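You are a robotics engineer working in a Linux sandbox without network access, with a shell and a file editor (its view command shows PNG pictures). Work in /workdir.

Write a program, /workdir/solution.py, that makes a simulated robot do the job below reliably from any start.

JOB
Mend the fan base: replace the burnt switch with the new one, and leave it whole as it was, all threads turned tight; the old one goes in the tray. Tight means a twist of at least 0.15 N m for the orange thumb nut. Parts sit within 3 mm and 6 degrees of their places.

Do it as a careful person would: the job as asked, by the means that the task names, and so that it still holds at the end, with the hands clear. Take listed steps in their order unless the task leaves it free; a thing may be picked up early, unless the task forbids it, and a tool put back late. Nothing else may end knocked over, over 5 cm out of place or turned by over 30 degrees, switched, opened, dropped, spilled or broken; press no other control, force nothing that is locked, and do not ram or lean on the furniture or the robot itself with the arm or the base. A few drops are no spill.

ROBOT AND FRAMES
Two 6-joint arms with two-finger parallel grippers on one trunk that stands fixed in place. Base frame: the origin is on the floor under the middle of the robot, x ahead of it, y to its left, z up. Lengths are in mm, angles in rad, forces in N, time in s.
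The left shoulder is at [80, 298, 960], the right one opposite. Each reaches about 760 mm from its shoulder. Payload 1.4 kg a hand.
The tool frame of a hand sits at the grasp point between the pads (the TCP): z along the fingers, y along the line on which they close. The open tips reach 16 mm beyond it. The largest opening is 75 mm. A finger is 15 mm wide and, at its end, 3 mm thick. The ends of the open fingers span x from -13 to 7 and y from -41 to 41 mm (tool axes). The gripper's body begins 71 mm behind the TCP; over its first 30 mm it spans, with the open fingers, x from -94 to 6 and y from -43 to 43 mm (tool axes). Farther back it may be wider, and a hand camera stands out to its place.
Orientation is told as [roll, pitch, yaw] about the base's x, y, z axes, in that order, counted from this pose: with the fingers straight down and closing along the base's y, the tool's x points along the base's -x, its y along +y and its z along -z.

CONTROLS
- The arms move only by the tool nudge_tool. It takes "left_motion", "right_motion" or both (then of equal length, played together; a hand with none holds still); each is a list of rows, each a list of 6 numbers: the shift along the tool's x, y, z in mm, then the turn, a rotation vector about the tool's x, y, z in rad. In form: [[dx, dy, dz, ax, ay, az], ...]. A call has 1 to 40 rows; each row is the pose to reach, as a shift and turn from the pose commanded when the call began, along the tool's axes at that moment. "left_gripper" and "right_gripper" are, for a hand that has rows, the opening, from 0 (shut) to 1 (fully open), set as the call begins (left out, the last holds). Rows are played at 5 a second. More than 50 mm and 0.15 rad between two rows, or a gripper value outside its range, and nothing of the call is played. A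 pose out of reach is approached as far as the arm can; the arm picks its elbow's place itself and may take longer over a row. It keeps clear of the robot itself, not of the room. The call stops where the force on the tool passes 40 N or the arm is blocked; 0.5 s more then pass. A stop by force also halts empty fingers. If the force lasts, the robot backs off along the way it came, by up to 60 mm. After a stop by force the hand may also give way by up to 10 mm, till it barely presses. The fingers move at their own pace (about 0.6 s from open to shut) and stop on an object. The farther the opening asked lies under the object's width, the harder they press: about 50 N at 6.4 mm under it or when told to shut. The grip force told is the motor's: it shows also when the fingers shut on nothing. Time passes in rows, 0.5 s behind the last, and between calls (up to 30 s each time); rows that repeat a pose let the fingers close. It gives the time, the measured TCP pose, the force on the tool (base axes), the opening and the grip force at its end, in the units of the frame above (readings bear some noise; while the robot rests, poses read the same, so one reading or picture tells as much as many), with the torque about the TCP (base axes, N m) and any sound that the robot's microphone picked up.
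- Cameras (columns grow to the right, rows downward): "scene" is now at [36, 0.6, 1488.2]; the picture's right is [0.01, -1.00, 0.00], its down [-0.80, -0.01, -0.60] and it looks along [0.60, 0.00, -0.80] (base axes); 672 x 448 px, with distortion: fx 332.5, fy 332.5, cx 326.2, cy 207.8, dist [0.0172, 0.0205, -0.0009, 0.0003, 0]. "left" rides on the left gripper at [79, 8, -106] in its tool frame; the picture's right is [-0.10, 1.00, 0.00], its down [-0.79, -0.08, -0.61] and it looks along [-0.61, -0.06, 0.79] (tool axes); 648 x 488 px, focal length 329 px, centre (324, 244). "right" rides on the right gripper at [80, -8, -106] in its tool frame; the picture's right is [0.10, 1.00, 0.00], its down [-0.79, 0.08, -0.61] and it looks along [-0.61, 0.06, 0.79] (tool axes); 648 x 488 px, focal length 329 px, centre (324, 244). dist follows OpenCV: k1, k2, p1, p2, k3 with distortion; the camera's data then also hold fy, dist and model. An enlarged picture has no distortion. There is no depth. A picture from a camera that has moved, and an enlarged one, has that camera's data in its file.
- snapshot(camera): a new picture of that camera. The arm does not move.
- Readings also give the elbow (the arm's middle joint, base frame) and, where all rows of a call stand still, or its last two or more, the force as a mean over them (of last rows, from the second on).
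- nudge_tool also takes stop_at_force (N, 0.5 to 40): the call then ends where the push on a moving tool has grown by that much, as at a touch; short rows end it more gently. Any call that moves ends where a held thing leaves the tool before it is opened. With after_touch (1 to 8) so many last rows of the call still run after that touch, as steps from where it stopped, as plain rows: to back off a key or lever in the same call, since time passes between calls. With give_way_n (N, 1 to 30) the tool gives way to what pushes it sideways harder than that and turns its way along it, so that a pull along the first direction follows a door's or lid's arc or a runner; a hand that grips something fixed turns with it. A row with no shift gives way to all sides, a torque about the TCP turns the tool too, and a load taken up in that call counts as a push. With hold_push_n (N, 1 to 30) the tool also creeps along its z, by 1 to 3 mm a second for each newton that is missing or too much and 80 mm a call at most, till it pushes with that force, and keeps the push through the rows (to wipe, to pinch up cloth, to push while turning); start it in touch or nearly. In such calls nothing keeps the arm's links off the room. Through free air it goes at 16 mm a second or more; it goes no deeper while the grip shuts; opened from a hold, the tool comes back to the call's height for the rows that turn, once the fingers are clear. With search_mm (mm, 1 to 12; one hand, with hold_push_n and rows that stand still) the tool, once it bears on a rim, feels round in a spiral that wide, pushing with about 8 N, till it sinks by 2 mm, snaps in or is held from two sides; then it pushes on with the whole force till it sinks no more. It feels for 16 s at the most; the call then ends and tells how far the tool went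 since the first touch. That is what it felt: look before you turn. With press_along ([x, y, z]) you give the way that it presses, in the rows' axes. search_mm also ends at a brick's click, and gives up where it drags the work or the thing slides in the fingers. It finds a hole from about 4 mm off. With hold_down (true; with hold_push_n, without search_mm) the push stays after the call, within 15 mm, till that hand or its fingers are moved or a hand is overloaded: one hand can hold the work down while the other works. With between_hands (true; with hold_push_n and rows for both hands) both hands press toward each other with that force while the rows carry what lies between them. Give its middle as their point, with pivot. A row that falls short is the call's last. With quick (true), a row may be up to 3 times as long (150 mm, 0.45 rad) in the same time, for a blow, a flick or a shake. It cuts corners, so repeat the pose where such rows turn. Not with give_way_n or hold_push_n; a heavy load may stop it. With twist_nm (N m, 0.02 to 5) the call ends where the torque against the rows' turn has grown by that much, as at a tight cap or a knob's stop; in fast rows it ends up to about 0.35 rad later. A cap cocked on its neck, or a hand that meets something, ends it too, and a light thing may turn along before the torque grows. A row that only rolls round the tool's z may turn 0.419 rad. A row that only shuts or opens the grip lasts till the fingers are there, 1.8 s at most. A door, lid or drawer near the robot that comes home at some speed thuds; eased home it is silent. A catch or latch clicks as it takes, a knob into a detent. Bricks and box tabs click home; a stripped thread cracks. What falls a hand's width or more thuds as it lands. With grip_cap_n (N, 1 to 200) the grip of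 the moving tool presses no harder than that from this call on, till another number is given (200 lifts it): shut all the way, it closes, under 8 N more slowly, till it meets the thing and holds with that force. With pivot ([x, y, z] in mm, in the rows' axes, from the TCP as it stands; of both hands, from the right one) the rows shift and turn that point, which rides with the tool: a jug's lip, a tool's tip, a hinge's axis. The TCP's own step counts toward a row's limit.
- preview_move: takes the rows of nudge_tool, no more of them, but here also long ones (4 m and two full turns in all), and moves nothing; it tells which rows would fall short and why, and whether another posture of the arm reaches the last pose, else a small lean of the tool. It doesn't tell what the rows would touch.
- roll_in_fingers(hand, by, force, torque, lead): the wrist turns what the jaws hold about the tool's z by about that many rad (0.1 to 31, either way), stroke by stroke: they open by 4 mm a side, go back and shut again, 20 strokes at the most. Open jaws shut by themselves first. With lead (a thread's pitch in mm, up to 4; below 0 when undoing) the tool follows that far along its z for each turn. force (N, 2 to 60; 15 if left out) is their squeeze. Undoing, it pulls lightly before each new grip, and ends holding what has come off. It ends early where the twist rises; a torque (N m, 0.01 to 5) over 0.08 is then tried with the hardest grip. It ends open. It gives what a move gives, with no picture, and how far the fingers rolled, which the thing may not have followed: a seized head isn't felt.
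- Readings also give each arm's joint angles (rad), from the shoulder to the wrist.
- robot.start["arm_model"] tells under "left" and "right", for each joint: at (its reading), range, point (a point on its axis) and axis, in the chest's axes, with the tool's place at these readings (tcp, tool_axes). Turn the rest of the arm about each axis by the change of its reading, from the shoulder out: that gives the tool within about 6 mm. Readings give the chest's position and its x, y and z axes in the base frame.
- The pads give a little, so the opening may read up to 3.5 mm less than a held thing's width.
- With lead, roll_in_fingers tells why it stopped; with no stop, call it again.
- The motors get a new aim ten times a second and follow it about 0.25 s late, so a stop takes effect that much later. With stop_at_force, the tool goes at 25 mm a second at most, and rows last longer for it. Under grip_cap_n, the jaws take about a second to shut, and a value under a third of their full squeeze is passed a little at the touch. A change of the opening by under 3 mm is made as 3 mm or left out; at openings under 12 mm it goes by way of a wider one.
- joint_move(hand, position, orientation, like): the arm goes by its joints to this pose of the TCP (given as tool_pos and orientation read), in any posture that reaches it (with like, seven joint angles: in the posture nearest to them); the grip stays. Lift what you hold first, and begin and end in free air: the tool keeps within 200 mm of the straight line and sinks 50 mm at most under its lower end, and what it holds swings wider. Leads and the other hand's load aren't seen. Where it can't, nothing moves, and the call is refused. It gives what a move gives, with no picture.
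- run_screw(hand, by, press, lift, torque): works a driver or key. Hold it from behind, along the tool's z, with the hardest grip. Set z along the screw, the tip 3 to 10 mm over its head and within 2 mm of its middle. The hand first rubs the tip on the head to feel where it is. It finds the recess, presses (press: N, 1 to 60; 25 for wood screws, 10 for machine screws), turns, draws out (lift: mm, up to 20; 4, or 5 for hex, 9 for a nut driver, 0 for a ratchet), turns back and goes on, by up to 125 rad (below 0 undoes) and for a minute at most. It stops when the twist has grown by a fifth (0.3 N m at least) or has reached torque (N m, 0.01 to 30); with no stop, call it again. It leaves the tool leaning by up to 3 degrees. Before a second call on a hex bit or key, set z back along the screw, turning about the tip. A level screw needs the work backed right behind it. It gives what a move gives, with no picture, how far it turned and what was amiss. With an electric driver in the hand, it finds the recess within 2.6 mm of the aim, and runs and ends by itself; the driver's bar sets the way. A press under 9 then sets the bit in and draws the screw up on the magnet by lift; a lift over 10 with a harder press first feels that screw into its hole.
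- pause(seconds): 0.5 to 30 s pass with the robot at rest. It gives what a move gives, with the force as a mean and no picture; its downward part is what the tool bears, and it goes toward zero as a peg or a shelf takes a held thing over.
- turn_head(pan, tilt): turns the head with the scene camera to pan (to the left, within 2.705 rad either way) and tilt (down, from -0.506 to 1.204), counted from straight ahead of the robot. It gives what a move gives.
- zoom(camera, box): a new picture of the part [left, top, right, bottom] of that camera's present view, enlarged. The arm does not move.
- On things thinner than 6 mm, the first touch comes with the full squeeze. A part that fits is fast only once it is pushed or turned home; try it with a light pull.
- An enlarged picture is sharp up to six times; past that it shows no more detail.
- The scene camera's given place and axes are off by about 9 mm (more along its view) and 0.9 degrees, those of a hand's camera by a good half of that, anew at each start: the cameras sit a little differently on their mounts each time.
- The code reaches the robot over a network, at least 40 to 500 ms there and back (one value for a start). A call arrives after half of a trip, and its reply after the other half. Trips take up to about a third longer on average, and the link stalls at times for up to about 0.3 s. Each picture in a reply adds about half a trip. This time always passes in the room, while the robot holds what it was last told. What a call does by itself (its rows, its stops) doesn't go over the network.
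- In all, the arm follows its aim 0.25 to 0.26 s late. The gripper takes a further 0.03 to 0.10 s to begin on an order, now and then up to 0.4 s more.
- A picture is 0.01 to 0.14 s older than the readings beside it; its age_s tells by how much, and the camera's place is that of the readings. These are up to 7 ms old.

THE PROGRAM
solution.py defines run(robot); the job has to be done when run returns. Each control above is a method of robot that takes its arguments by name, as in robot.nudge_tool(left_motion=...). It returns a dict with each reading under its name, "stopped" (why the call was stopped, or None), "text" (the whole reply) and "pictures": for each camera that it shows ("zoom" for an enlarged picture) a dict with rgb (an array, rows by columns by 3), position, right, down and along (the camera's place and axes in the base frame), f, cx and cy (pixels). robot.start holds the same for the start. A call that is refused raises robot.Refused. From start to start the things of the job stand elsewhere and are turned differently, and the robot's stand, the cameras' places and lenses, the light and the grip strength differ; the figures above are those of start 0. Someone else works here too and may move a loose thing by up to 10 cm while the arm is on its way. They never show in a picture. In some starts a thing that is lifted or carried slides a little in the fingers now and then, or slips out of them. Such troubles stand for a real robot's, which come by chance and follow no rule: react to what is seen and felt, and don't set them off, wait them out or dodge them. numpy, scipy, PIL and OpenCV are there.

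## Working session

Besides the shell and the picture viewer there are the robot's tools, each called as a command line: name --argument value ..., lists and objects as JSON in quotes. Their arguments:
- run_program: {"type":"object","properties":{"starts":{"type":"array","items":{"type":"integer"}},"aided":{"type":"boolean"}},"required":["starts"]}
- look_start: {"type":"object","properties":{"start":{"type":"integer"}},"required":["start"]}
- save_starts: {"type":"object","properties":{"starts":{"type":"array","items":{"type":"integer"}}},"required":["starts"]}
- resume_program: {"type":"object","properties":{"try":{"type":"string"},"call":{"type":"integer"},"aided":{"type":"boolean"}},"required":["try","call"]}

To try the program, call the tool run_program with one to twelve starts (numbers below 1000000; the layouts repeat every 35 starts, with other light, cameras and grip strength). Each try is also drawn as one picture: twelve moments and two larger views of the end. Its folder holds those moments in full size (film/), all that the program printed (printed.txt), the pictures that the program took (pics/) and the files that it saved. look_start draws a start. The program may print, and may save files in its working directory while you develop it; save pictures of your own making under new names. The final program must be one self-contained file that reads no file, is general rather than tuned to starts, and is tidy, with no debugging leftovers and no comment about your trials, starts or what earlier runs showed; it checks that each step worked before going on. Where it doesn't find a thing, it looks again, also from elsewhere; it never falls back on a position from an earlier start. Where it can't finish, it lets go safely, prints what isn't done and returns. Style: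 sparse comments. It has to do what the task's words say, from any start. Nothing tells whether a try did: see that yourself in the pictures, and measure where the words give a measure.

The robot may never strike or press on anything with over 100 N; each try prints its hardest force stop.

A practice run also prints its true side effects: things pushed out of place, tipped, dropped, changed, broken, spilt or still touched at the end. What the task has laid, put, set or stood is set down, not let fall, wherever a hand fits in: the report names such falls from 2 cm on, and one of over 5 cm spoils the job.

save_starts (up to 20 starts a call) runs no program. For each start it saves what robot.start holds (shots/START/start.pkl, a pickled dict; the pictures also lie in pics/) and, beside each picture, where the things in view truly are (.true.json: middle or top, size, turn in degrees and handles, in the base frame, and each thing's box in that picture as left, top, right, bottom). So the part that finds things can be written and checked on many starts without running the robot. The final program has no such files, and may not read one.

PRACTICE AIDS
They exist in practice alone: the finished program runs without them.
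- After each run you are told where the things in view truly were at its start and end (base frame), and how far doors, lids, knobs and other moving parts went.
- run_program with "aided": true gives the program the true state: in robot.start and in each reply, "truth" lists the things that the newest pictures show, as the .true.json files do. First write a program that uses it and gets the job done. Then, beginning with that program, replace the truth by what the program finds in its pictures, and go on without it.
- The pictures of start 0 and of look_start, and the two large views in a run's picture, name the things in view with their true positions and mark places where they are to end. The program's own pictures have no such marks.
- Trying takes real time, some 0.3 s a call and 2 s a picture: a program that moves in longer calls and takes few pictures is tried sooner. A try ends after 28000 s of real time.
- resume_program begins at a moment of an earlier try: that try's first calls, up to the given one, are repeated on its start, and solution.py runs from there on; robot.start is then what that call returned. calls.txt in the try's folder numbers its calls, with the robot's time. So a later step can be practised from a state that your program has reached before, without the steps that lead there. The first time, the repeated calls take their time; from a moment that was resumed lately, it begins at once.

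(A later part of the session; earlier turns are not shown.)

```bash
cd /workdir && cat src/g_room.py
```

```text
# ---------------------------------------------------------------- what is where

CELL = 2.
MAP_X, MAP_Y = np.arange(60, 860, CELL), np.arange(-820, 820, CELL)


def cells(P):
    """The map's cells under some points."""
    i, j = np.round((P[..., 0] - MAP_X[0]) / CELL).astype(int), np.round((P[..., 1] - MAP_Y[0]) / CELL).astype(int)
    return np.clip(i, 0, len(MAP_X) - 1), np.clip(j, 0, len(MAP_Y) - 1)


def footprint(solids):
    mask = np.zeros((len(MAP_X), len(MAP_Y)), np.uint8)
    for s in solids:
        cv2.fillConvexPoly(mask, cv2.convexHull(np.column_stack(cells(s.corners)[::-1]).astype(np.int32)), 1)
    return mask > 0


def blobs(mask, least=4):
    """The middles and areas of a mask's patches, the largest first."""
    _, _, stats, middles = cv2.connectedComponentsWithStats(mask.astype(np.uint8))
    return sorted([(m, s[4]) for m, s in zip(middles[1:], stats[1:]) if s[4] >= least], key=lambda b: -b[1])


def patches(mask, least, thinnest=4):
    """The separate parts of a mask on the map that have at least that area."""
    labels, _ = ndimage.label(ndimage.binary_opening(mask, iterations=thinnest) if thinnest else mask)
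    return [labels == k for k in np.flatnonzero(np.bincount(labels.ravel()) * CELL ** 2 >= least) if k]


def slab(P, height):
    """An upright solid over level points."""
    corners = cv2.approxPolyDP(cv2.convexHull(P[:, :2].astype(np.float32)), 2, True)[:, 0]
    return Solid([(x, y, P[0, 2] + z) for x, y in corners for z in (0, height)])


class Terrain:
    """The height of the table and of what stands on it."""

    def __init__(self, table, solids):
        self.widened = {}
        self.heights = np.full((len(MAP_X), len(MAP_Y)), table, np.float32)
        for s in solids:
            i, j = np.nonzero(footprint([s]))
            roof = s.planes[s.planes[:, 2] > 0.1]
            z = (-(np.c_[MAP_X[i], MAP_Y[j]] @ roof[:, :2].T + roof[:, 3]) / roof[:, 2]).min(1)
            self.heights[i, j] = np.maximum(self.heights[i, j], np.minimum(z, s.corners[:, 2].max()))

    def above(self, P, margin):
        """How high points are over all that is within the margin sideways."""
        if margin not in self.widened:
            disc = cv2.getStructuringElement(cv2.MORPH_ELLIPSE, (2 * round(margin / CELL) + 1,) * 2)
            self.widened[margin] = cv2.dilate(self.heights, disc)
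        return P[..., 2] - self.widened[margin][cells(P)]

    def gaps(self, poses, skin, margin):
        """The same for the lowest point of a skin, at each of many poses."""
        chunks = np.array_split(poses, 1 + len(poses) * len(skin) // 500000)
        return np.concatenate([self.above(skin @ T[:, :3, :3].transpose(0, 2, 1) + T[:, None, :3, 3], margin).min(1) for T in chunks])


class Room:
    """Keeps track of the things, by the head's camera and the hands'."""

    def __init__(self, robot):
        self.robot = robot
        self.arms = [Arm(robot, hand) for hand in SIDE]
        self.head = np.eye(4)
        self.frame = None
        self.table = shoulder('left')[2]
        self.bare = self.top = np.zeros((len(MAP_X), len(MAP_Y)), bool)
        self.base, self.tray = Thing('fan base', housing_shape()), Thing('tray', tray_shape())
        self.leaflet = Thing('leaflet', leaflet_shape())
        self.clutter = []
        self.nuts = [make_nut('near thumb nut'), make_nut('far thumb nut')]
        self.cover, self.battery, self.carrier, self.stack = make_cover(), make_battery(), make_carrier(), make_stack()
        self.core = [self.stack]
        self.burnt = make_switch('burnt switch', switch_shape('dark', 'dark', 'dark'), 'dark')
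        self.new = make_switch('new switch', switch_shape('blue', 'grey', 'red'), 'blue')
        self.new.seated, self.new.lost = False, True

    @property
    def parts(self):
        return self.nuts + [self.cover] + self.core + [self.burnt, self.new]

    def standing(self, but=()):
        """The things whose places are known and that no hand holds."""
        loose = [p for p in self.parts if p.arm is None and not p.lost]
        return [t for t in [self.base, self.tray, self.leaflet] + self.clutter + loose if t not in but]

    def solids(self, but=()):
        return [s for thing in self.standing(but) for s in thing.solids]

    def trunk(self):
        """The robot's fixed parts, which the room's frame misses by as much as it misses the arms."""
        errors = [arm.error[6:] for arm in self.arms if arm.fixed_at is not None]
        return placed(TRUNK, shift(*np.mean(errors or [np.zeros(3)], 0)))

    def terrain(self, but=()):
        return Terrain(self.table, self.solids(but) + self.trunk())

    def blockers(self, thing=None):
        """What may hide a thing."""
        held = [s for p in self.parts if p.arm and p is not thing for s in placed(p.shape.solids, p.arm.pose @ p.in_hand)]
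        return self.solids([thing]) + held

    def robot_solids(self):
        return TRUNK[:1] + TRUNK[2:] + [s for arm in self.arms for s in arm_solids(arm.hand, arm.pose)]

    def support(self, eye, ray, height, solids):
        """The first point on a ray that is no higher than height over the table or anything on it."""
        reach = min([s.entry(eye, ray[None], height)[0] for s in solids] + [(self.table + height - eye[2]) / min(ray[2], -1e-3)])
        return eye + reach * ray

    # ------------------------------------------------------------ the head's camera

    def scene(self, around=None, margin=20):
        if around is None:
            view = self.frame = View(self.robot.snapshot(camera='scene')['pictures']['scene'])
        else:
            view = View(self.robot.zoom(camera='scene', box=self.frame.box(around, margin))['pictures']['zoom'])
        view.cam = view.told @ self.head
        return view

    def face(self, point):
        eye = self.frame.cam[:3, 3]
        down = np.arctan2(eye[2] - point[2], np.hypot(*point[:2]) - np.hypot(*eye[:2]))
        self.robot.turn_head(pan=float(np.arctan2(point[1], point[0])), tilt=float(np.clip(down - 0.1, 0.5, 1.1)))
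        return self.scene()

    def set_base(self, T):
        self.base.pose, self.table = T, T[2, 3]
        for nut, (x, y) in zip(self.nuts, STUDS):
            nut.home = T @ shift(x, y, 80)
        self.cover.home = T @ shift(z=80)
        self.battery.home = self.carrier.home = self.stack.home = T @ shift(z=63)
        self.burnt.home = self.new.home = T @ SOCKET
        for part in self.parts:
            if part.seated:
                part.pose = part.home

    def base_in(self, view, sigmas):
        """The base's fit in a picture of the head's camera, which may be off by the sigmas."""
        T, back = inv(view.cam) @ self.base.pose, inv(view.cam)
        spread = spread_about(inv(T), sigmas) + np.diag(np.square([2, 2, 2, 1e-3, 1e-3, sigmas[3]]))
        return track(view, self.base.shape, T, spread, placed(self.blockers(self.base) + self.robot_solids(), back))

    def spot_base(self, view):
        """Looks for the base by its two thumb nuts."""
        best = (60, None)
        orange = [uv for uv, _ in blobs(view.tint('orange') > 0, 12)[:6]]
        across = np.subtract(STUDS[1], STUDS[0])
        for first, second in itertools.permutations(orange, 2):
            eye = view.cam[:3, 3]
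            a, b = view.on_plane([first, second], eye[2] - 1) - eye
            depth = np.linalg.norm(across) / np.linalg.norm(b - a)
            yaw = np.arctan2(*(b - a)[1::-1]) - np.arctan2(across[1], across[0])
            T = pose(rz(yaw), eye + depth * (a + b) / 2 - 88 * UP)
            if 400 < depth < 900 and T[:2, 0] @ T[:2, 3] > 0:
                self.set_base(T)
                fit = self.base_in(view, [3, 3, 12, .012, .012, .012])
                if fit.share > 0.45 and fit.count > best[0]:
                    best = (fit.count, levelled(view.cam @ fit.T))
        if best[1] is not None:
            self.set_base(best[1])
        return best[1] is not None

    def find_base(self):
        for pan in (None, 0., 0.6, -0.6, 1.2, -1.2):
            if pan is not None:
                self.robot.turn_head(pan=pan, tilt=0.9)
            if not self.spot_base(self.scene()) or not self.spot_base(self.face(self.base.pose[:3, 3])):
                continue
            view = self.scene(apply(self.base.pose, self.base.shape.corners))
            fit = self.base_in(view, [4, 4, 8, .012, .012, .012])
            if fit.share > 0.45:
                view.cam = pose(swing((view.cam @ fit.T)[:3, 2], UP) @ view.cam[:3, :3], view.cam[:3, 3])
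                self.head = inv(view.told) @ view.cam
                self.set_base(levelled(view.cam @ fit.T))
                return
        raise Trouble('the fan base is not to be seen')

    def search_table(self, view, thing, tries, blur):
        """Finds a thing that stands upright near one of the poses, by its marks."""
        back, others = inv(view.cam), placed(self.solids([thing]) + self.robot_solids(), inv(view.cam))
        scores = score_poses(view, thing.shape.marks.thinned(60), back @ tries, blur)
        best = (0.5, None)
        for _ in range(4):
            T = tries[scores.argmax()]
            fit = track(view, thing.shape, back @ T, np.diag(np.square([5, 5, 1.5, .004, .004, .04])), others)
            if fit.count > 20 and fit.share > best[0]:
                best = (fit.share, levelled(view.cam @ fit.T))
            scores[np.linalg.norm(tries[:, :2, 3] - T[:2, 3], axis=1) < 15] = 0
        trace('search', thing, *best)  # DEV
        if best[1] is not None:
            thing.pose = best[1]
        return best[1] is not None

    def find_tray(self, view):
        for uv, _ in blobs(view.tint('red') > 0, 100)[:3]:
            at = view.on_plane(uv, self.table + 15) - 15 * UP
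            tries = shift(*at) @ grid_moves(span(48, 4), span(48, 4), turns=np.arange(0, np.pi, 5 * DEG))
            if np.linalg.norm(at[:2]) < 900 and self.search_table(view, self.tray, tries, 1.5):
                return True
        return False

    def find_leaflet(self, view):
        tries = self.base.pose @ grid_moves(np.arange(180, 420, 7), span(240, 7), turns=span(0.45, 0.03))
        if not self.search_table(view, self.leaflet, tries, 1.5):
            self.leaflet.pose = None
            self.add_clutter(block(60, 350, 0, 265, (230, 0)).at(self.base.pose))

    def add_clutter(self, solid):
        self.clutter.append(Thing('obstacle', Shape([(solid, None)], 9), np.eye(4)))

    def map_table(self, view):
        """Marks where the bare table is seen, and takes other patches on it for low obstacles."""
        P = np.dstack(np.meshgrid(MAP_X, MAP_Y, [self.table], indexing='ij')).reshape(len(MAP_X), -1, 3)
        uv = view.pixel(P).astype(np.float32)
        hidden = view.mask(self.solids([self.new]) + self.robot_solids(), 2).astype(np.uint8)
        seen = view.inside(uv) & (cv2.remap(hidden, uv, None, cv2.INTER_NEAREST) == 0)
        r, g, b = (cv2.remap(np.ascontiguousarray(c), uv, None, cv2.INTER_LINEAR) for c in view.channels)
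        around = seen & (np.linalg.norm(P - self.base.pose[:3, 3], axis=2) < 260)
        warm, green, light = (x - np.median(x[around]) for x in (ratio(r, b), ratio(g, r), np.log(g + 5)))
        bare = seen & (np.abs(warm) < 0.07) & (np.abs(green) < 0.05) & (np.abs(light) < 0.65)
        bare = np.any([patch for patch in patches(bare, 800) if (around & patch).sum() > 200], 0)
        self.top = footprint([slab(P[bare], 1)])
        self.bare = ndimage.binary_fill_holes(bare)
        for hole in patches(self.bare & ~bare, 2200, 0):
            self.bare &= ~hole
        wood = seen & (warm > 0.14) & (light > -0.8) & (green < 0) & ndimage.binary_dilation(self.top, iterations=4)
        for patch in patches(wood, 400, 2):
            if patch.sum() * CELL ** 2 < 12000:
                self.add_clutter(slab(view.on_plane(view.pixel(P[patch]), self.table + 5) - 5 * UP, 11.5))
        for patch in patches(seen & (green > 0.1) & ~self.top, 8000):
            self.add_clutter(slab(P[patch], 100))

    def survey(self):
        self.find_base()
        view = self.scene()
        self.find_leaflet(view)
        self.find_tray(view)
        self.map_table(view)

    # ------------------------------------------------------------ loose parts

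    def hints(self, view, part):
        """Points where a part may lie, by patches of its colour that nothing known accounts for."""
        others = self.solids([part])
        alike = [s for t in self.standing([part]) for s, c in zip(t.solids, t.shape.colours) if c == part.colour or t is self.leaflet]
        robot = self.robot_solids() if not view.hand else TRUNK[:1] + placed(view.hand, view.cam)
        mask = (view.tint(part.colour) > 0) & ~view.mask(alike + robot, 1 if part.colour != 'dark' else 3)
        uv = np.dstack(np.meshgrid(np.arange(view.w), np.arange(view.h)))
        mask &= (self.top | footprint(others))[cells(view.on_plane(uv, self.table + 10))] | view.mask(self.base.solids)
        if part.colour == 'dark':
            mask = ndimage.binary_opening(mask, iterations=1 if part.small else 2)
        found = []
        for middle, area in blobs(mask)[:40]:
            at = self.support(view.cam[:3, 3], view.cam[:3, :3] @ view.rays(middle), 8 if part.small else 15, others)
            size = area * (apply(inv(view.cam), at)[2] / view.f / part.shape.radius) ** 2
            if 0.08 < size < 6:
                away = 0 if part.pose is None else np.linalg.norm((at - part.middle)[:2])
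                found.append((abs(np.log(size / 1.3)) + away / 100, at))
        return [at for _, at in sorted(found, key=lambda pair: pair[0])]

    def unseen(self, view, part):
        """Points, apart from each other, where a part may lie hidden from the head's camera; the likeliest first."""
        P = np.dstack(np.meshgrid(MAP_X[::10], MAP_Y[::10], [0.], indexing='ij')).reshape(-1, 3)
        P[:, 2] = -self.terrain([part]).above(P, 0) + 10
        P = P[self.top[cells(P)] & (P[:, 2] < self.table + 50)]
        back = inv(view.cam)
        P = P[~view.shows(apply(back, P), placed(self.solids([part]) + self.robot_solids(), back))]
        last = self.base.middle if part.pose is None else part.middle
        points = []
        for at in P[np.argsort(np.linalg.norm((P - last)[:, :2], axis=1))]:
            if len(points) < 12 and all(np.linalg.norm(at - other) > 90 for other in points):
                points.append(at)
        return points

    def recognise(self, view, part, at):
        """The pose of a part that lies about at a point, whichever way up; None if it is not there."""
        back = inv(view.cam)
        others = placed(self.solids([part]) + ([] if view.hand else self.robot_solids()), back)
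        tries = []
        for rest in part.rests:
            alike = part.twins if abs(rest[2, 2]) > 0.99 else 1
            for yaw in np.arange(0, 2 * np.pi / alike - 1e-3, (15 if part.small else 10) * DEG):
                R = rz(yaw) @ rest[:3, :3]
                tries.append(back @ pose(R, at - R @ part.shape.middle))
        ray = unit(apply(back, at))
        best = (0, None, 0, 0)
        for T in likely_poses(view, part.shape, tries, others):
            frame = inv(T) @ pose(swing(UP, ray), apply(T, part.shape.middle))
            spread = spread_about(frame, [1.5, 1.5, 5, .15, .15, .12] if part.small else [5, 5, 20, .12, .12, .08])
            fit = track(view, part.shape, T, spread, others)
            like = likeness(view, part.shape, fit.T, others)
            score = like + 0.7 * fit.share
            if fit.count > 20 and like > (0.25 if part.colour == 'dark' else 0.45) and fit.share > 0.3 and score > best[0]:
                best = (score, view.cam @ fit.T, like, fit.share)
        trace('recognise', part, view, *best)  # DEV
        if best[1] is None or part.pose is None:
            return best[1]
        return part.nearest_twin(best[1], part.pose)

    def note_seat(self, part):
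        """Notes whether a part is in its seat, or a nut on its stud, by where it was seen."""
        if part in self.nuts:
            off = part.middle - apply(part.home, part.shape.middle)
            part.seated = np.linalg.norm(off[:2]) < 4 and -4 < off[2] < 10 and abs(part.pose[2, 2]) > np.cos(10 * DEG)
            part.turns = np.clip(off[2] / PITCH, 0, THREAD)
        else:
            off, turned_by = gap(part.nearest_twin(part.pose, part.home), part.home)
            part.seated = off < 2.5 and turned_by < 5 * DEG
        if part.seated:
            part.pose = part.home

    def lying(self, part, T, within=10 * DEG, slack=9.):
        """The pose at rest on the table that is close to T, if there is one."""
        middle = apply(T, part.shape.middle)
        for rest in part.rests:
            own = -rest[2, :3]
            if part.twins > 2 and abs(own[2]) < 0.5:
                own = -unit(T[2, :3] * [1, 1, 1e-6])
            down, height = T[:3, :3] @ own, apply(rest, part.shape.middle)[2]
            if -down[2] > np.cos(within) and abs(middle[2] - self.table - height) < slack:
                R = swing(down, -UP) @ T[:3, :3]
                return pose(R, np.r_[middle[:2], self.table + height] - R @ part.shape.middle)
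        return None
```

```bash
cd /workdir && cat src/h_plan.py src/i_hands.py
```

```text
# ---------------------------------------------------------------- planning

ALL_ROUND = grid_moves(turns=np.arange(24) * 15 * DEG)
STOPOVER = 2.5
# For tight spots: the cost of a grip that is off the middle, shallower, rolled, or begun with less opening.
GRIP_CHANGES = [(abs(x) / 3 + 0.4 * z + abs(roll) / 0.1 + narrower / 6, shift(x, 0, 12 - z) @ pose(rx(roll)) @ shift(z=-12), narrower)
                for x, z, roll, narrower in itertools.product((0, 3, -3, 6, -6), (0, 2.5), (0, 0.14, -0.14), (0, 6))]


def ease(arm, terrain, tools, width, lift):
    """The cost of each tool pose; infinite where the arm cannot come down to it from lift above."""
    cost = np.full(len(tools), np.inf)
    spare = np.minimum(arm.spare(tools), arm.spare(raised(tools, lift)) + 0.02)
    k = np.flatnonzero(spare > 0)
    skin, q = hand_skin(arm.hand, width), arm.joints_for(tools[k])
    tips, body = skin[skin[:, 2] > -12], skin[skin[:, 2] <= -12]
    wrist = tools[k, :3, 3] - tools[k, :3, :3] @ WRIST_TO_TCP
    pitch, azimuth = q[:, 1:4].sum(1) - np.pi / 2, -SIDE[arm.hand] * q[:, 0]
    hinge = wrist - WRIST * np.c_[np.cos(pitch) * np.cos(azimuth), np.cos(pitch) * np.sin(azimuth), -np.sin(pitch)]
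    k = k[(np.minimum(terrain.above(wrist, 44), terrain.above(hinge, 44)) > 48) & (terrain.gaps(tools[k], tips, 2) > 0.5)]
    k = k[terrain.gaps(tools[k], body, 2) > 2]
    cost[k] = np.exp(-spare[k] / 0.09) + 0.5 * (terrain.gaps(tools[k], tips, 6) < 0.5)
    for margin, weight in ((6, 1.), (14, 0.5)):
        cost[k] += weight * np.exp(-np.maximum(terrain.gaps(tools[k], body, margin), -4) / 7)
    for T in arm.shunned:
        like = np.einsum('nij,ij->n', tools[:, :3, :3], T[:3, :3]) > 1 + 2 * np.cos(12 * DEG)
        cost += 1.5 * (like & (np.linalg.norm(tools[:, :3, 3] - T[:3, 3], axis=1) < 40))
    return cost


def leaning(tools):
    return np.arccos(np.clip(-tools[..., 2, 2], -1, 1))


def route(arm, terrain, goal, skin):
    """Tool poses that lead to the goal, as low as they can and clear of everything."""
    start = arm.pose
    first, last = arm.joints_for(start), arm.joints_for(goal)
    count = int(2 + max(gap(start, goal)[0] / 18, np.abs(last - first).max() / 0.09))
    t = np.linspace(0, 1, count)[:, None]
    swept = np.array([arm.pose_at(q) for q in first + t * (last - first)])
    line = start[:3, 3] + t * (goal[:3, 3] - start[:3, 3])
    aside = np.cross(UP, line[-1] - line[0])
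    best = (np.inf, None)
    for places in [swept[:, :3, 3]] + [line + bulge * np.sin(np.pi * t) * aside for bulge in (0, .2, -.2, .4, -.4)]:
        path = swept.copy()
        path[:, :3, 3] = places
        for _ in range(2):
            lowest = path[:, 2, 3] + np.maximum(22 - terrain.gaps(path, skin, 20), 0)
            path[:, 2, 3] = np.minimum(np.maximum.accumulate(lowest), np.maximum.accumulate(lowest[::-1])[::-1])
            q = np.clip(arm.joints_for(path, 0.4), Q_LOW - 0.05, Q_HIGH + 0.05)
            path = np.array([arm.pose_at(row) for row in q])
        steps = np.linalg.norm(np.diff(np.r_[line[:1], path[:, :3, 3], line[-1:]], axis=0), axis=1)
        room = terrain.gaps(path, skin, 10).min()
        cost = steps.sum() + 3 * path[:, 2, 3].mean() + 40 * max(15 - room, 0) + 2 * (steps[0] + steps[-1])
        if room > 3 and np.abs(np.diff(q, axis=0)).max() < 0.35 and cost < best[0]:
            best = (cost, path)
    if best[1] is None:
        arm.shunned.append(goal)
        raise Trouble(f'the {arm.hand} hand finds no free way')
    return list(best[1])


def vantage(room, arm, point, distance, but=()):
    """A tool pose from which the hand's camera looks at a point from about that far."""
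    toward = np.arctan2(*(point - shoulder(arm.hand))[1::-1])
    tries, costs = [], []
    for turn, lean, far in itertools.product(span(1.5, 0.25), np.arange(-0.5, 0.7, 0.1), (1, 1.25, 1.5, 1.8, 2.2)):
        R = tool_axes(toward + turn, lean)
        tries.append(pose(R, point - R @ (arm.mount[:3, 3] + far * distance * unit([-0.4, 0, 0.92]))))
        costs.append(far + 0.1 * abs(turn) + 0.3 * abs(lean))
    tries, terrain = np.array(tries), room.terrain()
    costs += ease(arm, terrain, tries, 75, 0) + 9 * (terrain.gaps(tries, hand_skin(arm.hand, 75), 20) < 25)
    solids = room.solids(but)
    for k in np.argsort(costs)[:(costs < 9).sum()]:
        if not any(s.hides(apply(tries[k], arm.mount[:3, 3]), point[None])[0] for s in solids):
            return tries[k], costs[k]
    return None, np.inf


class Goal:
    """Poses at which a part may end, with their costs; suits tells which tool poses may leave it there."""

    def __init__(self, poses, costs=0., fine=False, suits=None):
        self.poses, self.costs, self.fine, self.suits = np.array(poses), np.zeros(len(poses)) + costs, fine, suits


def free_places(room, part, rests, wish, count):
    """Poses on the bare table, at the spots that cost least by their room and by wish, and those costs."""
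    taken = room.solids([part]) + [s for other in room.parts if other is not part for s in other.reserved]
    room_left = ndimage.distance_transform_edt(room.bare & ~footprint(taken)) * CELL
    spots = np.dstack(np.meshgrid(MAP_X[::8], MAP_Y[::8], [room.table], indexing='ij')).reshape(-1, 3)
    inner = np.ptp(part.shape.corners[:, :2], axis=0).min() / 2
    free = room_left[cells(spots)] - inner
    reach = np.min([np.abs(np.linalg.norm((spots - shoulder(hand))[:, :2], axis=1) - 370) for hand in SIDE], 0)
    brink = ndimage.distance_transform_edt(room.top)[cells(spots)] * CELL - inner
    costs = np.where(free > 12, wish(spots) + np.exp(-free / 30) + 2.5 * np.exp(-brink / 35) + (reach / 260) ** 4, np.inf)
    chosen = []
    for k in np.argsort(costs)[:np.isfinite(costs).sum()]:
        if len(chosen) < count and all(np.linalg.norm(spots[k] - spots[other]) > 40 for other in chosen):
            chosen.append(k)
    poses, prices = [], []
    for rest in rests:
        rest = shift(*-apply(rest, part.shape.middle)[:2]) @ rest
        for k, T in itertools.product(chosen, ALL_ROUND @ rest):
            T = shift(*spots[k]) @ T
            if room_left[cells(apply(T, part.skin))].min() > 8:
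                poses.append(T)
                prices.append(costs[k])
    return np.reshape(poses, (-1, 4, 4)), np.array(prices)


class Plan:
    """The cheapest way to get a part to its goal, putting it down in between for another grip or hand if need be."""

    def __init__(self, room, part, goal, but=()):
        self.room, self.arms, self.part, self.goal = room, room.arms, part, goal
        self.terrain = room.terrain([part, *but])
        self.usable = np.where(part.usable, 0, np.inf)
        self.held = (self.costs(goal.poses, goal.fine, goal.suits) + goal.costs[:, None, None]).min(0, initial=np.inf) + self.usable
        self.stops = None

    def add_stops(self):
        """Works out the cost of going on from each stopover, and lowers that of holding the part by each grip."""
        if self.stops is not None:
            return
        part, ends = self.part, (self.part.middle, self.goal.poses[self.goal.costs.argmin(), :3, 3])
        self.stops, prices = free_places(self.room, part, part.rests[:3], lambda P: sum(np.linalg.norm(P - e, axis=1) for e in ends) / 900, 36)
        self.slack = np.array([part.slack_at(T) for T in self.stops])
        take = self.costs(self.stops)
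        rings = take.reshape(len(take), len(self.arms), -1, part.ring)
        give = np.min([np.roll(rings, k, 3).reshape(take.shape) + self.tilting(k * part.step, 0)[:, None, None] for k in range(-2, 3)], 0)
        for _ in range(3):
            self.onward = STOPOVER + prices + (take + self.held).min((1, 2))
            self.held = np.minimum(self.held, (give + self.onward[:, None, None]).min(0, initial=np.inf) + self.usable)

    def tilting(self, angle, more):
        return np.where(abs(angle) <= self.slack + more, 0.4 * (angle / self.slack) ** 2, np.inf)

    def price(self, arm, tools, opening, fine, suits):
        """The cost of holding the part with the tool at each pose."""
        cost = np.full(len(tools), np.inf)
        k = (np.abs(tools[:, 2, 1]) < 0.45) & (tools[:, 2, 2] < -0.45)
        if suits is not None:
            k &= suits(arm, tools)
        cost[k] = ease(arm, self.terrain, tools[k], opening, self.part.lift if fine else 40)
        return cost + (3 if fine else 0.5) * leaning(tools) ** 2 + 3 * tools[:, 2, 1] ** 2

    def costs(self, poses, fine=False, suits=None, change=np.eye(4), narrower=0):
        """By pose, arm and grip."""
        part = self.part
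        costs = np.empty((len(poses), len(self.arms), len(part.grips)))
        for (a, arm), width in itertools.product(enumerate(self.arms), set(part.widths)):
            k = part.widths == width
            tools = (poses[:, None] @ (part.grips[k] @ change)).reshape(-1, 4, 4)
            costs[:, a, k] = self.price(arm, tools, part.opening(width) - narrower, fine, suits).reshape(len(poses), k.sum())
        return costs + (part.widths != part.widths[0]) * (3 if fine else 0.1)

    def grip(self):
        """The arm, the grip, its width and the opening with which to take the part from where it lies."""
        part = self.part
        take = self.costs(part.pose[None], part.seated)[0]
        if not (take + self.held).min() < (take + self.usable).min() + self.held.min() + STOPOVER:
            self.add_stops()
        best = (np.inf, None)
        for penalty, change, narrower in GRIP_CHANGES[:None if part.small and not part.seated else 1]:
            if penalty + self.held.min() < best[0]:
                costs = self.costs(part.pose[None], part.seated, None, change, narrower)[0] + self.held + penalty
                a, g = np.unravel_index(costs.argmin(), costs.shape)
                if costs[a, g] < best[0]:
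                    best = (costs[a, g], self.arms[a], part.grips[g] @ change, part.widths[g], part.opening(part.widths[g]) - narrower)
        if best[1] is None:
            raise Trouble(f'no hand can take the {part.name} to its place')
        trace('plan', self, *best)  # DEV
        return best[1:]

    def place(self):
        """Where to put the part that a hand holds, and whether that is the goal."""
        part, goal = self.part, self.goal
        grip = inv(part.in_hand)
        ends = self.price(part.arm, goal.poses @ grip, part.opening(part.width), goal.fine, goal.suits) + goal.costs
        best = (ends.min(), goal.poses[ends.argmin()], True)
        if best[0] < self.held.min() + STOPOVER:
            return best[1:]
        self.add_stops()
        for angle in span(2 * part.step, part.step / 2):
            point = shift(*apply(part.in_hand, part.shape.middle))
            tools = self.stops @ grip @ point @ pose(ry(angle)) @ inv(point)
            costs = self.price(part.arm, tools, part.opening(part.width), False, None) + self.tilting(angle, 2 * DEG) + self.onward
            if costs.min(initial=np.inf) < best[0]:
                best = (costs.min(), tools[costs.argmin()] @ part.in_hand, False)
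        if not np.isfinite(best[0]):
            raise Trouble(f'there is no place for the {part.name}')
        return best[1:]


def parking(room, part):
    """Places on the table for a part that is taken off the base."""
    def wish(P):
        crowd = sum(np.exp(-(np.linalg.norm(P - t.middle, axis=1) - part.shape.radius) / 70) for t in (room.new, room.tray) if t.pose is not None)
        return np.linalg.norm(P - part.home[:3, 3], axis=1) / 250 + 2 * crowd

    poses, costs = free_places(room, part, part.rests[:1], wish, 30)
    if len(poses) == 0:
        raise Trouble(f'there is no room for the {part.name}')
    return Goal(poses, costs)


def in_tray(room, part):
    spots = room.tray.pose @ grid_moves((0, -22, 22), zs=[4])
    rests = [shift(*-apply(rest, part.shape.middle)[:2]) @ rest for rest in part.rests]
    return Goal([S @ T @ rest for S in spots for T in ALL_ROUND for rest in rests], np.repeat([0, 0.5, 0.5], len(ALL_ROUND) * len(rests)))


def in_seat(room, part):
    return Goal([part.home @ pose(rz(2 * np.pi * k / part.twins)) for k in range(part.twins)], fine=True)


def stroke_for(room, nut):
    """The arm that turns a nut best, and the tool poses of its anticlockwise stroke."""
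    terrain, step = room.terrain([nut]), 8 * DEG
    best = (np.inf, None, None)
    for arm, g in itertools.product(room.arms, range(-8, 7)):
        tools = nut.home @ grid_moves(turns=np.arange(90) * step) @ nut.grips[g % nut.ring]
        costs = ease(arm, terrain, tools, nut.opening(nut.widths[0]), 18) / 2 + 2 * leaning(tools) ** 2
        for i, n in itertools.product(range(45), range(5, 26)):
            cost = costs[i:i + n].max() + 2 / ((n - 1) * step)
            if cost < best[0]:
                best = (cost, arm, tools[i:i + n])
    if best[1] is None:
        raise Trouble(f'no hand can turn the {nut.name}')
    return best[1:]


def sweep(stroke):
    """The anticlockwise turns that a stroke makes."""
    return (len(stroke) - 1) * heading(stroke[1] @ inv(stroke[0])) / (2 * np.pi)


def on_stud(room, nut):
    """The nut on its stud, held as a clockwise stroke begins."""
    turner, stroke = stroke_for(room, nut)
    begin = stroke[-1]

    def suits(arm, tools):
        return (arm is turner) & (np.einsum('nij,ij->n', tools[:, :3, :3], begin[:3, :3]) > 1 + 2 * np.cos(4.5 * DEG))

    return Goal(nut.home @ grid_moves(turns=np.arange(90) * 4 * DEG), suits=suits)


# ---------------------------------------------------------------- handling parts

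def loose_at(thing, sigmas):
    """The covariance of a thing's pose, from sigmas along and about the room's axes through its middle."""
    return spread_about(inv(thing.pose) @ shift(*thing.middle), sigmas)


class Hands:
    """Finds, takes, carries and puts down parts, with one arm at a time."""

    def __init__(self, room):
        self.room = room

    def load(self, arm):
        return next((part for part in self.room.parts if part.arm is arm), None)

    def travel(self, arm, goal, opening=None):
        part, skin = self.load(arm), hand_skin(arm.hand, max(arm.width, opening or 0))
        if part:
            skin = np.r_[skin, apply(part.in_hand, part.skin)]
        path = route(arm, self.room.terrain(), goal, skin)
        arm.trim, arm.aim = np.zeros(6), goal
        arm.follow(path[:1] + path + path[-1:] + [goal], opening, rest=1, step=22, turn=0.14)

    def rest(self, arm):
        if not arm.resting:
            self.travel(arm, arm.pose_at(Q_REST))
            arm.resting = True

    def use(self, arm):
        """Gets the other arm out of the way; an arm's first task is to see how it stands to the base."""
        room = self.room
        for other in room.arms:
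            if other is not arm:
                self.rest(other)
        if arm.fixed_at is None:
            tool, _ = vantage(room, arm, apply(room.base.pose, [0, 0, 80]), 250, [room.base] + room.parts)
            if tool is not None:
                self.travel(arm, tool, 75)
                if not self.orient(arm):
                    raise Trouble(f'the {arm.hand} hand does not see the base')

    # ------------------------------------------------------------ looking

    def orient(self, arm, view=None):
        base = self.room.base
        return arm.sight(view or arm.picture(), base.shape, base.pose, self.room.blockers(base)) is not None

    def found(self, part, T):
        level = self.room.lying(part, T)
        part.pose, part.lost = T if level is None else level, False
        self.room.note_seat(part)

    def look_for(self, arm, part):
        view = arm.picture()
        self.orient(arm, view)
        for at in self.room.hints(view, part)[:3]:
            T = self.room.recognise(arm.close_up([at], 1.6 * part.shape.radius), part, at)
            if T is not None:
                self.found(part, T)
                return True
        return False

    def look_at(self, point, part):
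        """Looks for a part round a point, with the hand that gets the better view."""
        arm, (tool, _) = min(((arm, vantage(self.room, arm, point, 190, [part])) for arm in self.room.arms), key=lambda pair: pair[1][1])
        if tool is None:
            return False
        self.use(arm)
        self.travel(arm, tool, 75)
        return self.look_for(arm, part)

    def search(self, part):
        """Looks for a part with the hand that is out, then with the head, then in the places that the head cannot see."""
        room = self.room
        if any(self.look_for(arm, part) for arm in room.arms if not arm.resting):
            return
        for arm in room.arms:
            self.rest(arm)
        view = room.scene()
        hints = room.hints(view, part)[:4]
        for at in hints:
            T = room.recognise(room.scene([at], 2 * part.shape.radius), part, at)
            if T is not None:
                self.found(part, T)
                self.look_at(part.middle, part)
                return
        if any(self.look_at(point, part) for point in hints + room.unseen(view, part)):
            return
        raise Trouble(f'the {part.name} is not to be found')

    def locate(self, arm, part, within):
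        """Sees just where a part lies that is expected within so many mm."""
        room = self.room
        self.orient(arm)
        view = arm.close_up(apply(part.pose, part.shape.corners), 8 + 2.5 * within)
        level, turn = room.lying(part, part.pose, 2 * DEG, 1) is not None, min(within / part.shape.radius, 0.12)
        loose = loose_at(part, [within, within] + ([0.3, .004, .004] if level else [within, turn, turn]) + [turn])
        blockers = room.blockers(part)
        T = arm.sight(view, part.shape, part.pose, blockers, loose,
                      lambda fit: part.matches(view, fit, placed(blockers, inv(view.cam))))
        if T is not None:
            level = room.lying(part, T, 4 * DEG, 3)
            part.pose = T if level is None else level
        elif not self.look_for(arm, part):
            part.lost = True
            raise Trouble(f'the {part.name} is not where it was')

    def measure(self, part):
        """Sees how a part sits in the fingers."""
        arm = part.arm
        view = arm.close_up(apply(arm.pose @ part.in_hand, part.shape.corners), 10)
        pads = inv(part.in_hand) @ shift(z=8)
        for wide in (1, 3):
            spread = spread_about(pads, np.array([1.5 * wide, 0.4, 1.5 * wide, .012, .06 * wide, .012]))
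            fit = track(view, part.shape, inv(arm.mount) @ part.in_hand, spread)
            trace('measure', part, view, fit)  # DEV
            if part.matches(view, fit):
                part.in_hand = arm.mount @ fit.T
                return True
        return False

    def observe(self, part):
        """Sees how a held part stands to the base."""
        arm, room = part.arm, self.room
        oriented = self.orient(arm)
        self.measure(part)
        return oriented

    def observe_from_above(self, part, height_doubt=1.5):
        """The same with the head's camera, for a part that hides the base from the hand's."""
        room, T = self.room, part.arm.pose @ part.in_hand
        view = room.scene(np.r_[apply(T, part.shape.corners), apply(room.base.pose, room.base.shape.corners)], 10)
        spread = spread_about(inv(T) @ shift(*T[:3, 3]), [2.5, 2.5, height_doubt, .008, .008, .02])
        back = inv(view.cam)
        fit = track(view, part.shape, back @ T, spread, placed(room.robot_solids(), back))
        trace('above', part, view, fit)  # DEV
        if fit.count > 30 and fit.share > 0.35:
            part.in_hand = inv(part.arm.pose) @ view.cam @ fit.T

    # ------------------------------------------------------------ taking and letting go

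    def headroom(self, part, tool):
        """How far the tool has to rise for its tips to be over the part."""
        return apply(part.pose, part.shape.corners)[:, 2].max() - apply(tool, [1, 0, 16])[2] + 4

    def check_grip(self, arm, part, width):
        if not -4.5 < arm.width - width < 2.5:
            raise Trouble(f'the fingers missed the {part.name}')

    def hold(self, arm, part, T, width):
        """Notes that the part, which was at T, is now between the pads."""
        held = inv(arm.pose) @ T
        axis = np.eye(3)[np.abs(held[1, :3]).argmax()] if part.twins < 3 else unit(held[1, :3] * [1, 1, 0] + [0, 0, round(held[1, 2])])
        centre = part.grip_centre(axis)
        R = swing(held[:3, :3] @ axis * np.sign(held[1, :3] @ axis), Y_AXIS) @ held[:3, :3]
        part.in_hand = pose(R, apply(held, centre) * [1, 0, 1] - R @ centre)
        part.arm, part.width, part.seated = arm, width, False

    def take(self, part, arm, grip, width, opening):
        """Picks a part up; False if it lies so far from where it was thought that the grip has to be chosen anew."""
        self.use(arm)
        planned = part.pose
        over = self.headroom(part, planned @ grip)
        self.travel(arm, raised(planned @ grip, over + 22), opening)
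        for height, within in ((over, 4), (0, 2)):
            if not part.seated:
                self.locate(arm, part, within)
            elif not self.orient(arm):
                raise Trouble('the base is not to be seen')
            moved, turned_by = gap(planned, part.pose)
            if moved > 7 or turned_by > 7 * DEG:
                return False
            arm.aim = part.pose @ grip
            arm.settle(raised(arm.aim, height), 1.2 if height else 0.7)
        arm.shut(part.squeeze)
        self.check_grip(arm, part, width)
        self.hold(arm, part, part.pose, width)
        arm.follow([raised(arm.aim, part.lift)], rest=1, step=5)
        self.measure(part)
        return True

    def let_go(self, part):
        arm = part.arm
        arm.relax()
        part.pose = arm.pose @ part.in_hand
        arm.open(part.opening(part.width))
        part.arm = None
        arm.follow([raised(arm.pose, self.headroom(part, arm.pose) + 12)], rest=1, step=8)

    def put_down(self, part, target):
        arm, room = part.arm, self.room
        self.travel(arm, raised(target, 25) @ inv(part.in_hand))
        self.observe(part)
        arm.aim = target @ inv(part.in_hand)
        if not np.isfinite(ease(arm, room.terrain(), raised(arm.aim, 3)[None], part.opening(part.width), 20)[0]):
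            raise Trouble(f'the {part.name} has slid in the fingers')
        arm.settle(raised(arm.aim, 8), 1.5, 2)
        arm.sink(raised(arm.aim, 8), 30, 3)
        if arm.force[2] < 3 or (arm.pose @ part.in_hand)[2, 3] > target[2, 3] + 9:
            raise Trouble(f'the {part.name} did not meet the table where expected')
        self.let_go(part)
        level = room.lying(part, part.pose, 25 * DEG)
        part.pose = part.pose if level is None else level
        self.locate(arm, part, 3)

    def recover(self):
        """Gets the hand that is out into free air, and notes if it has lost what it held."""
        for arm in self.room.arms:
            if not arm.resting:
                part = self.load(arm)
                if part:
                    arm.shut(part.squeeze)
                    if abs(arm.width - part.width) > 5:
                        part.pose, part.arm, part.lost = arm.pose @ part.in_hand, None, True
                if not self.load(arm):
                    arm.open(min(75, max(arm.width + 10, 30)))
                arm.follow([raised(arm.pose, 25)], rest=1, step=8)
```

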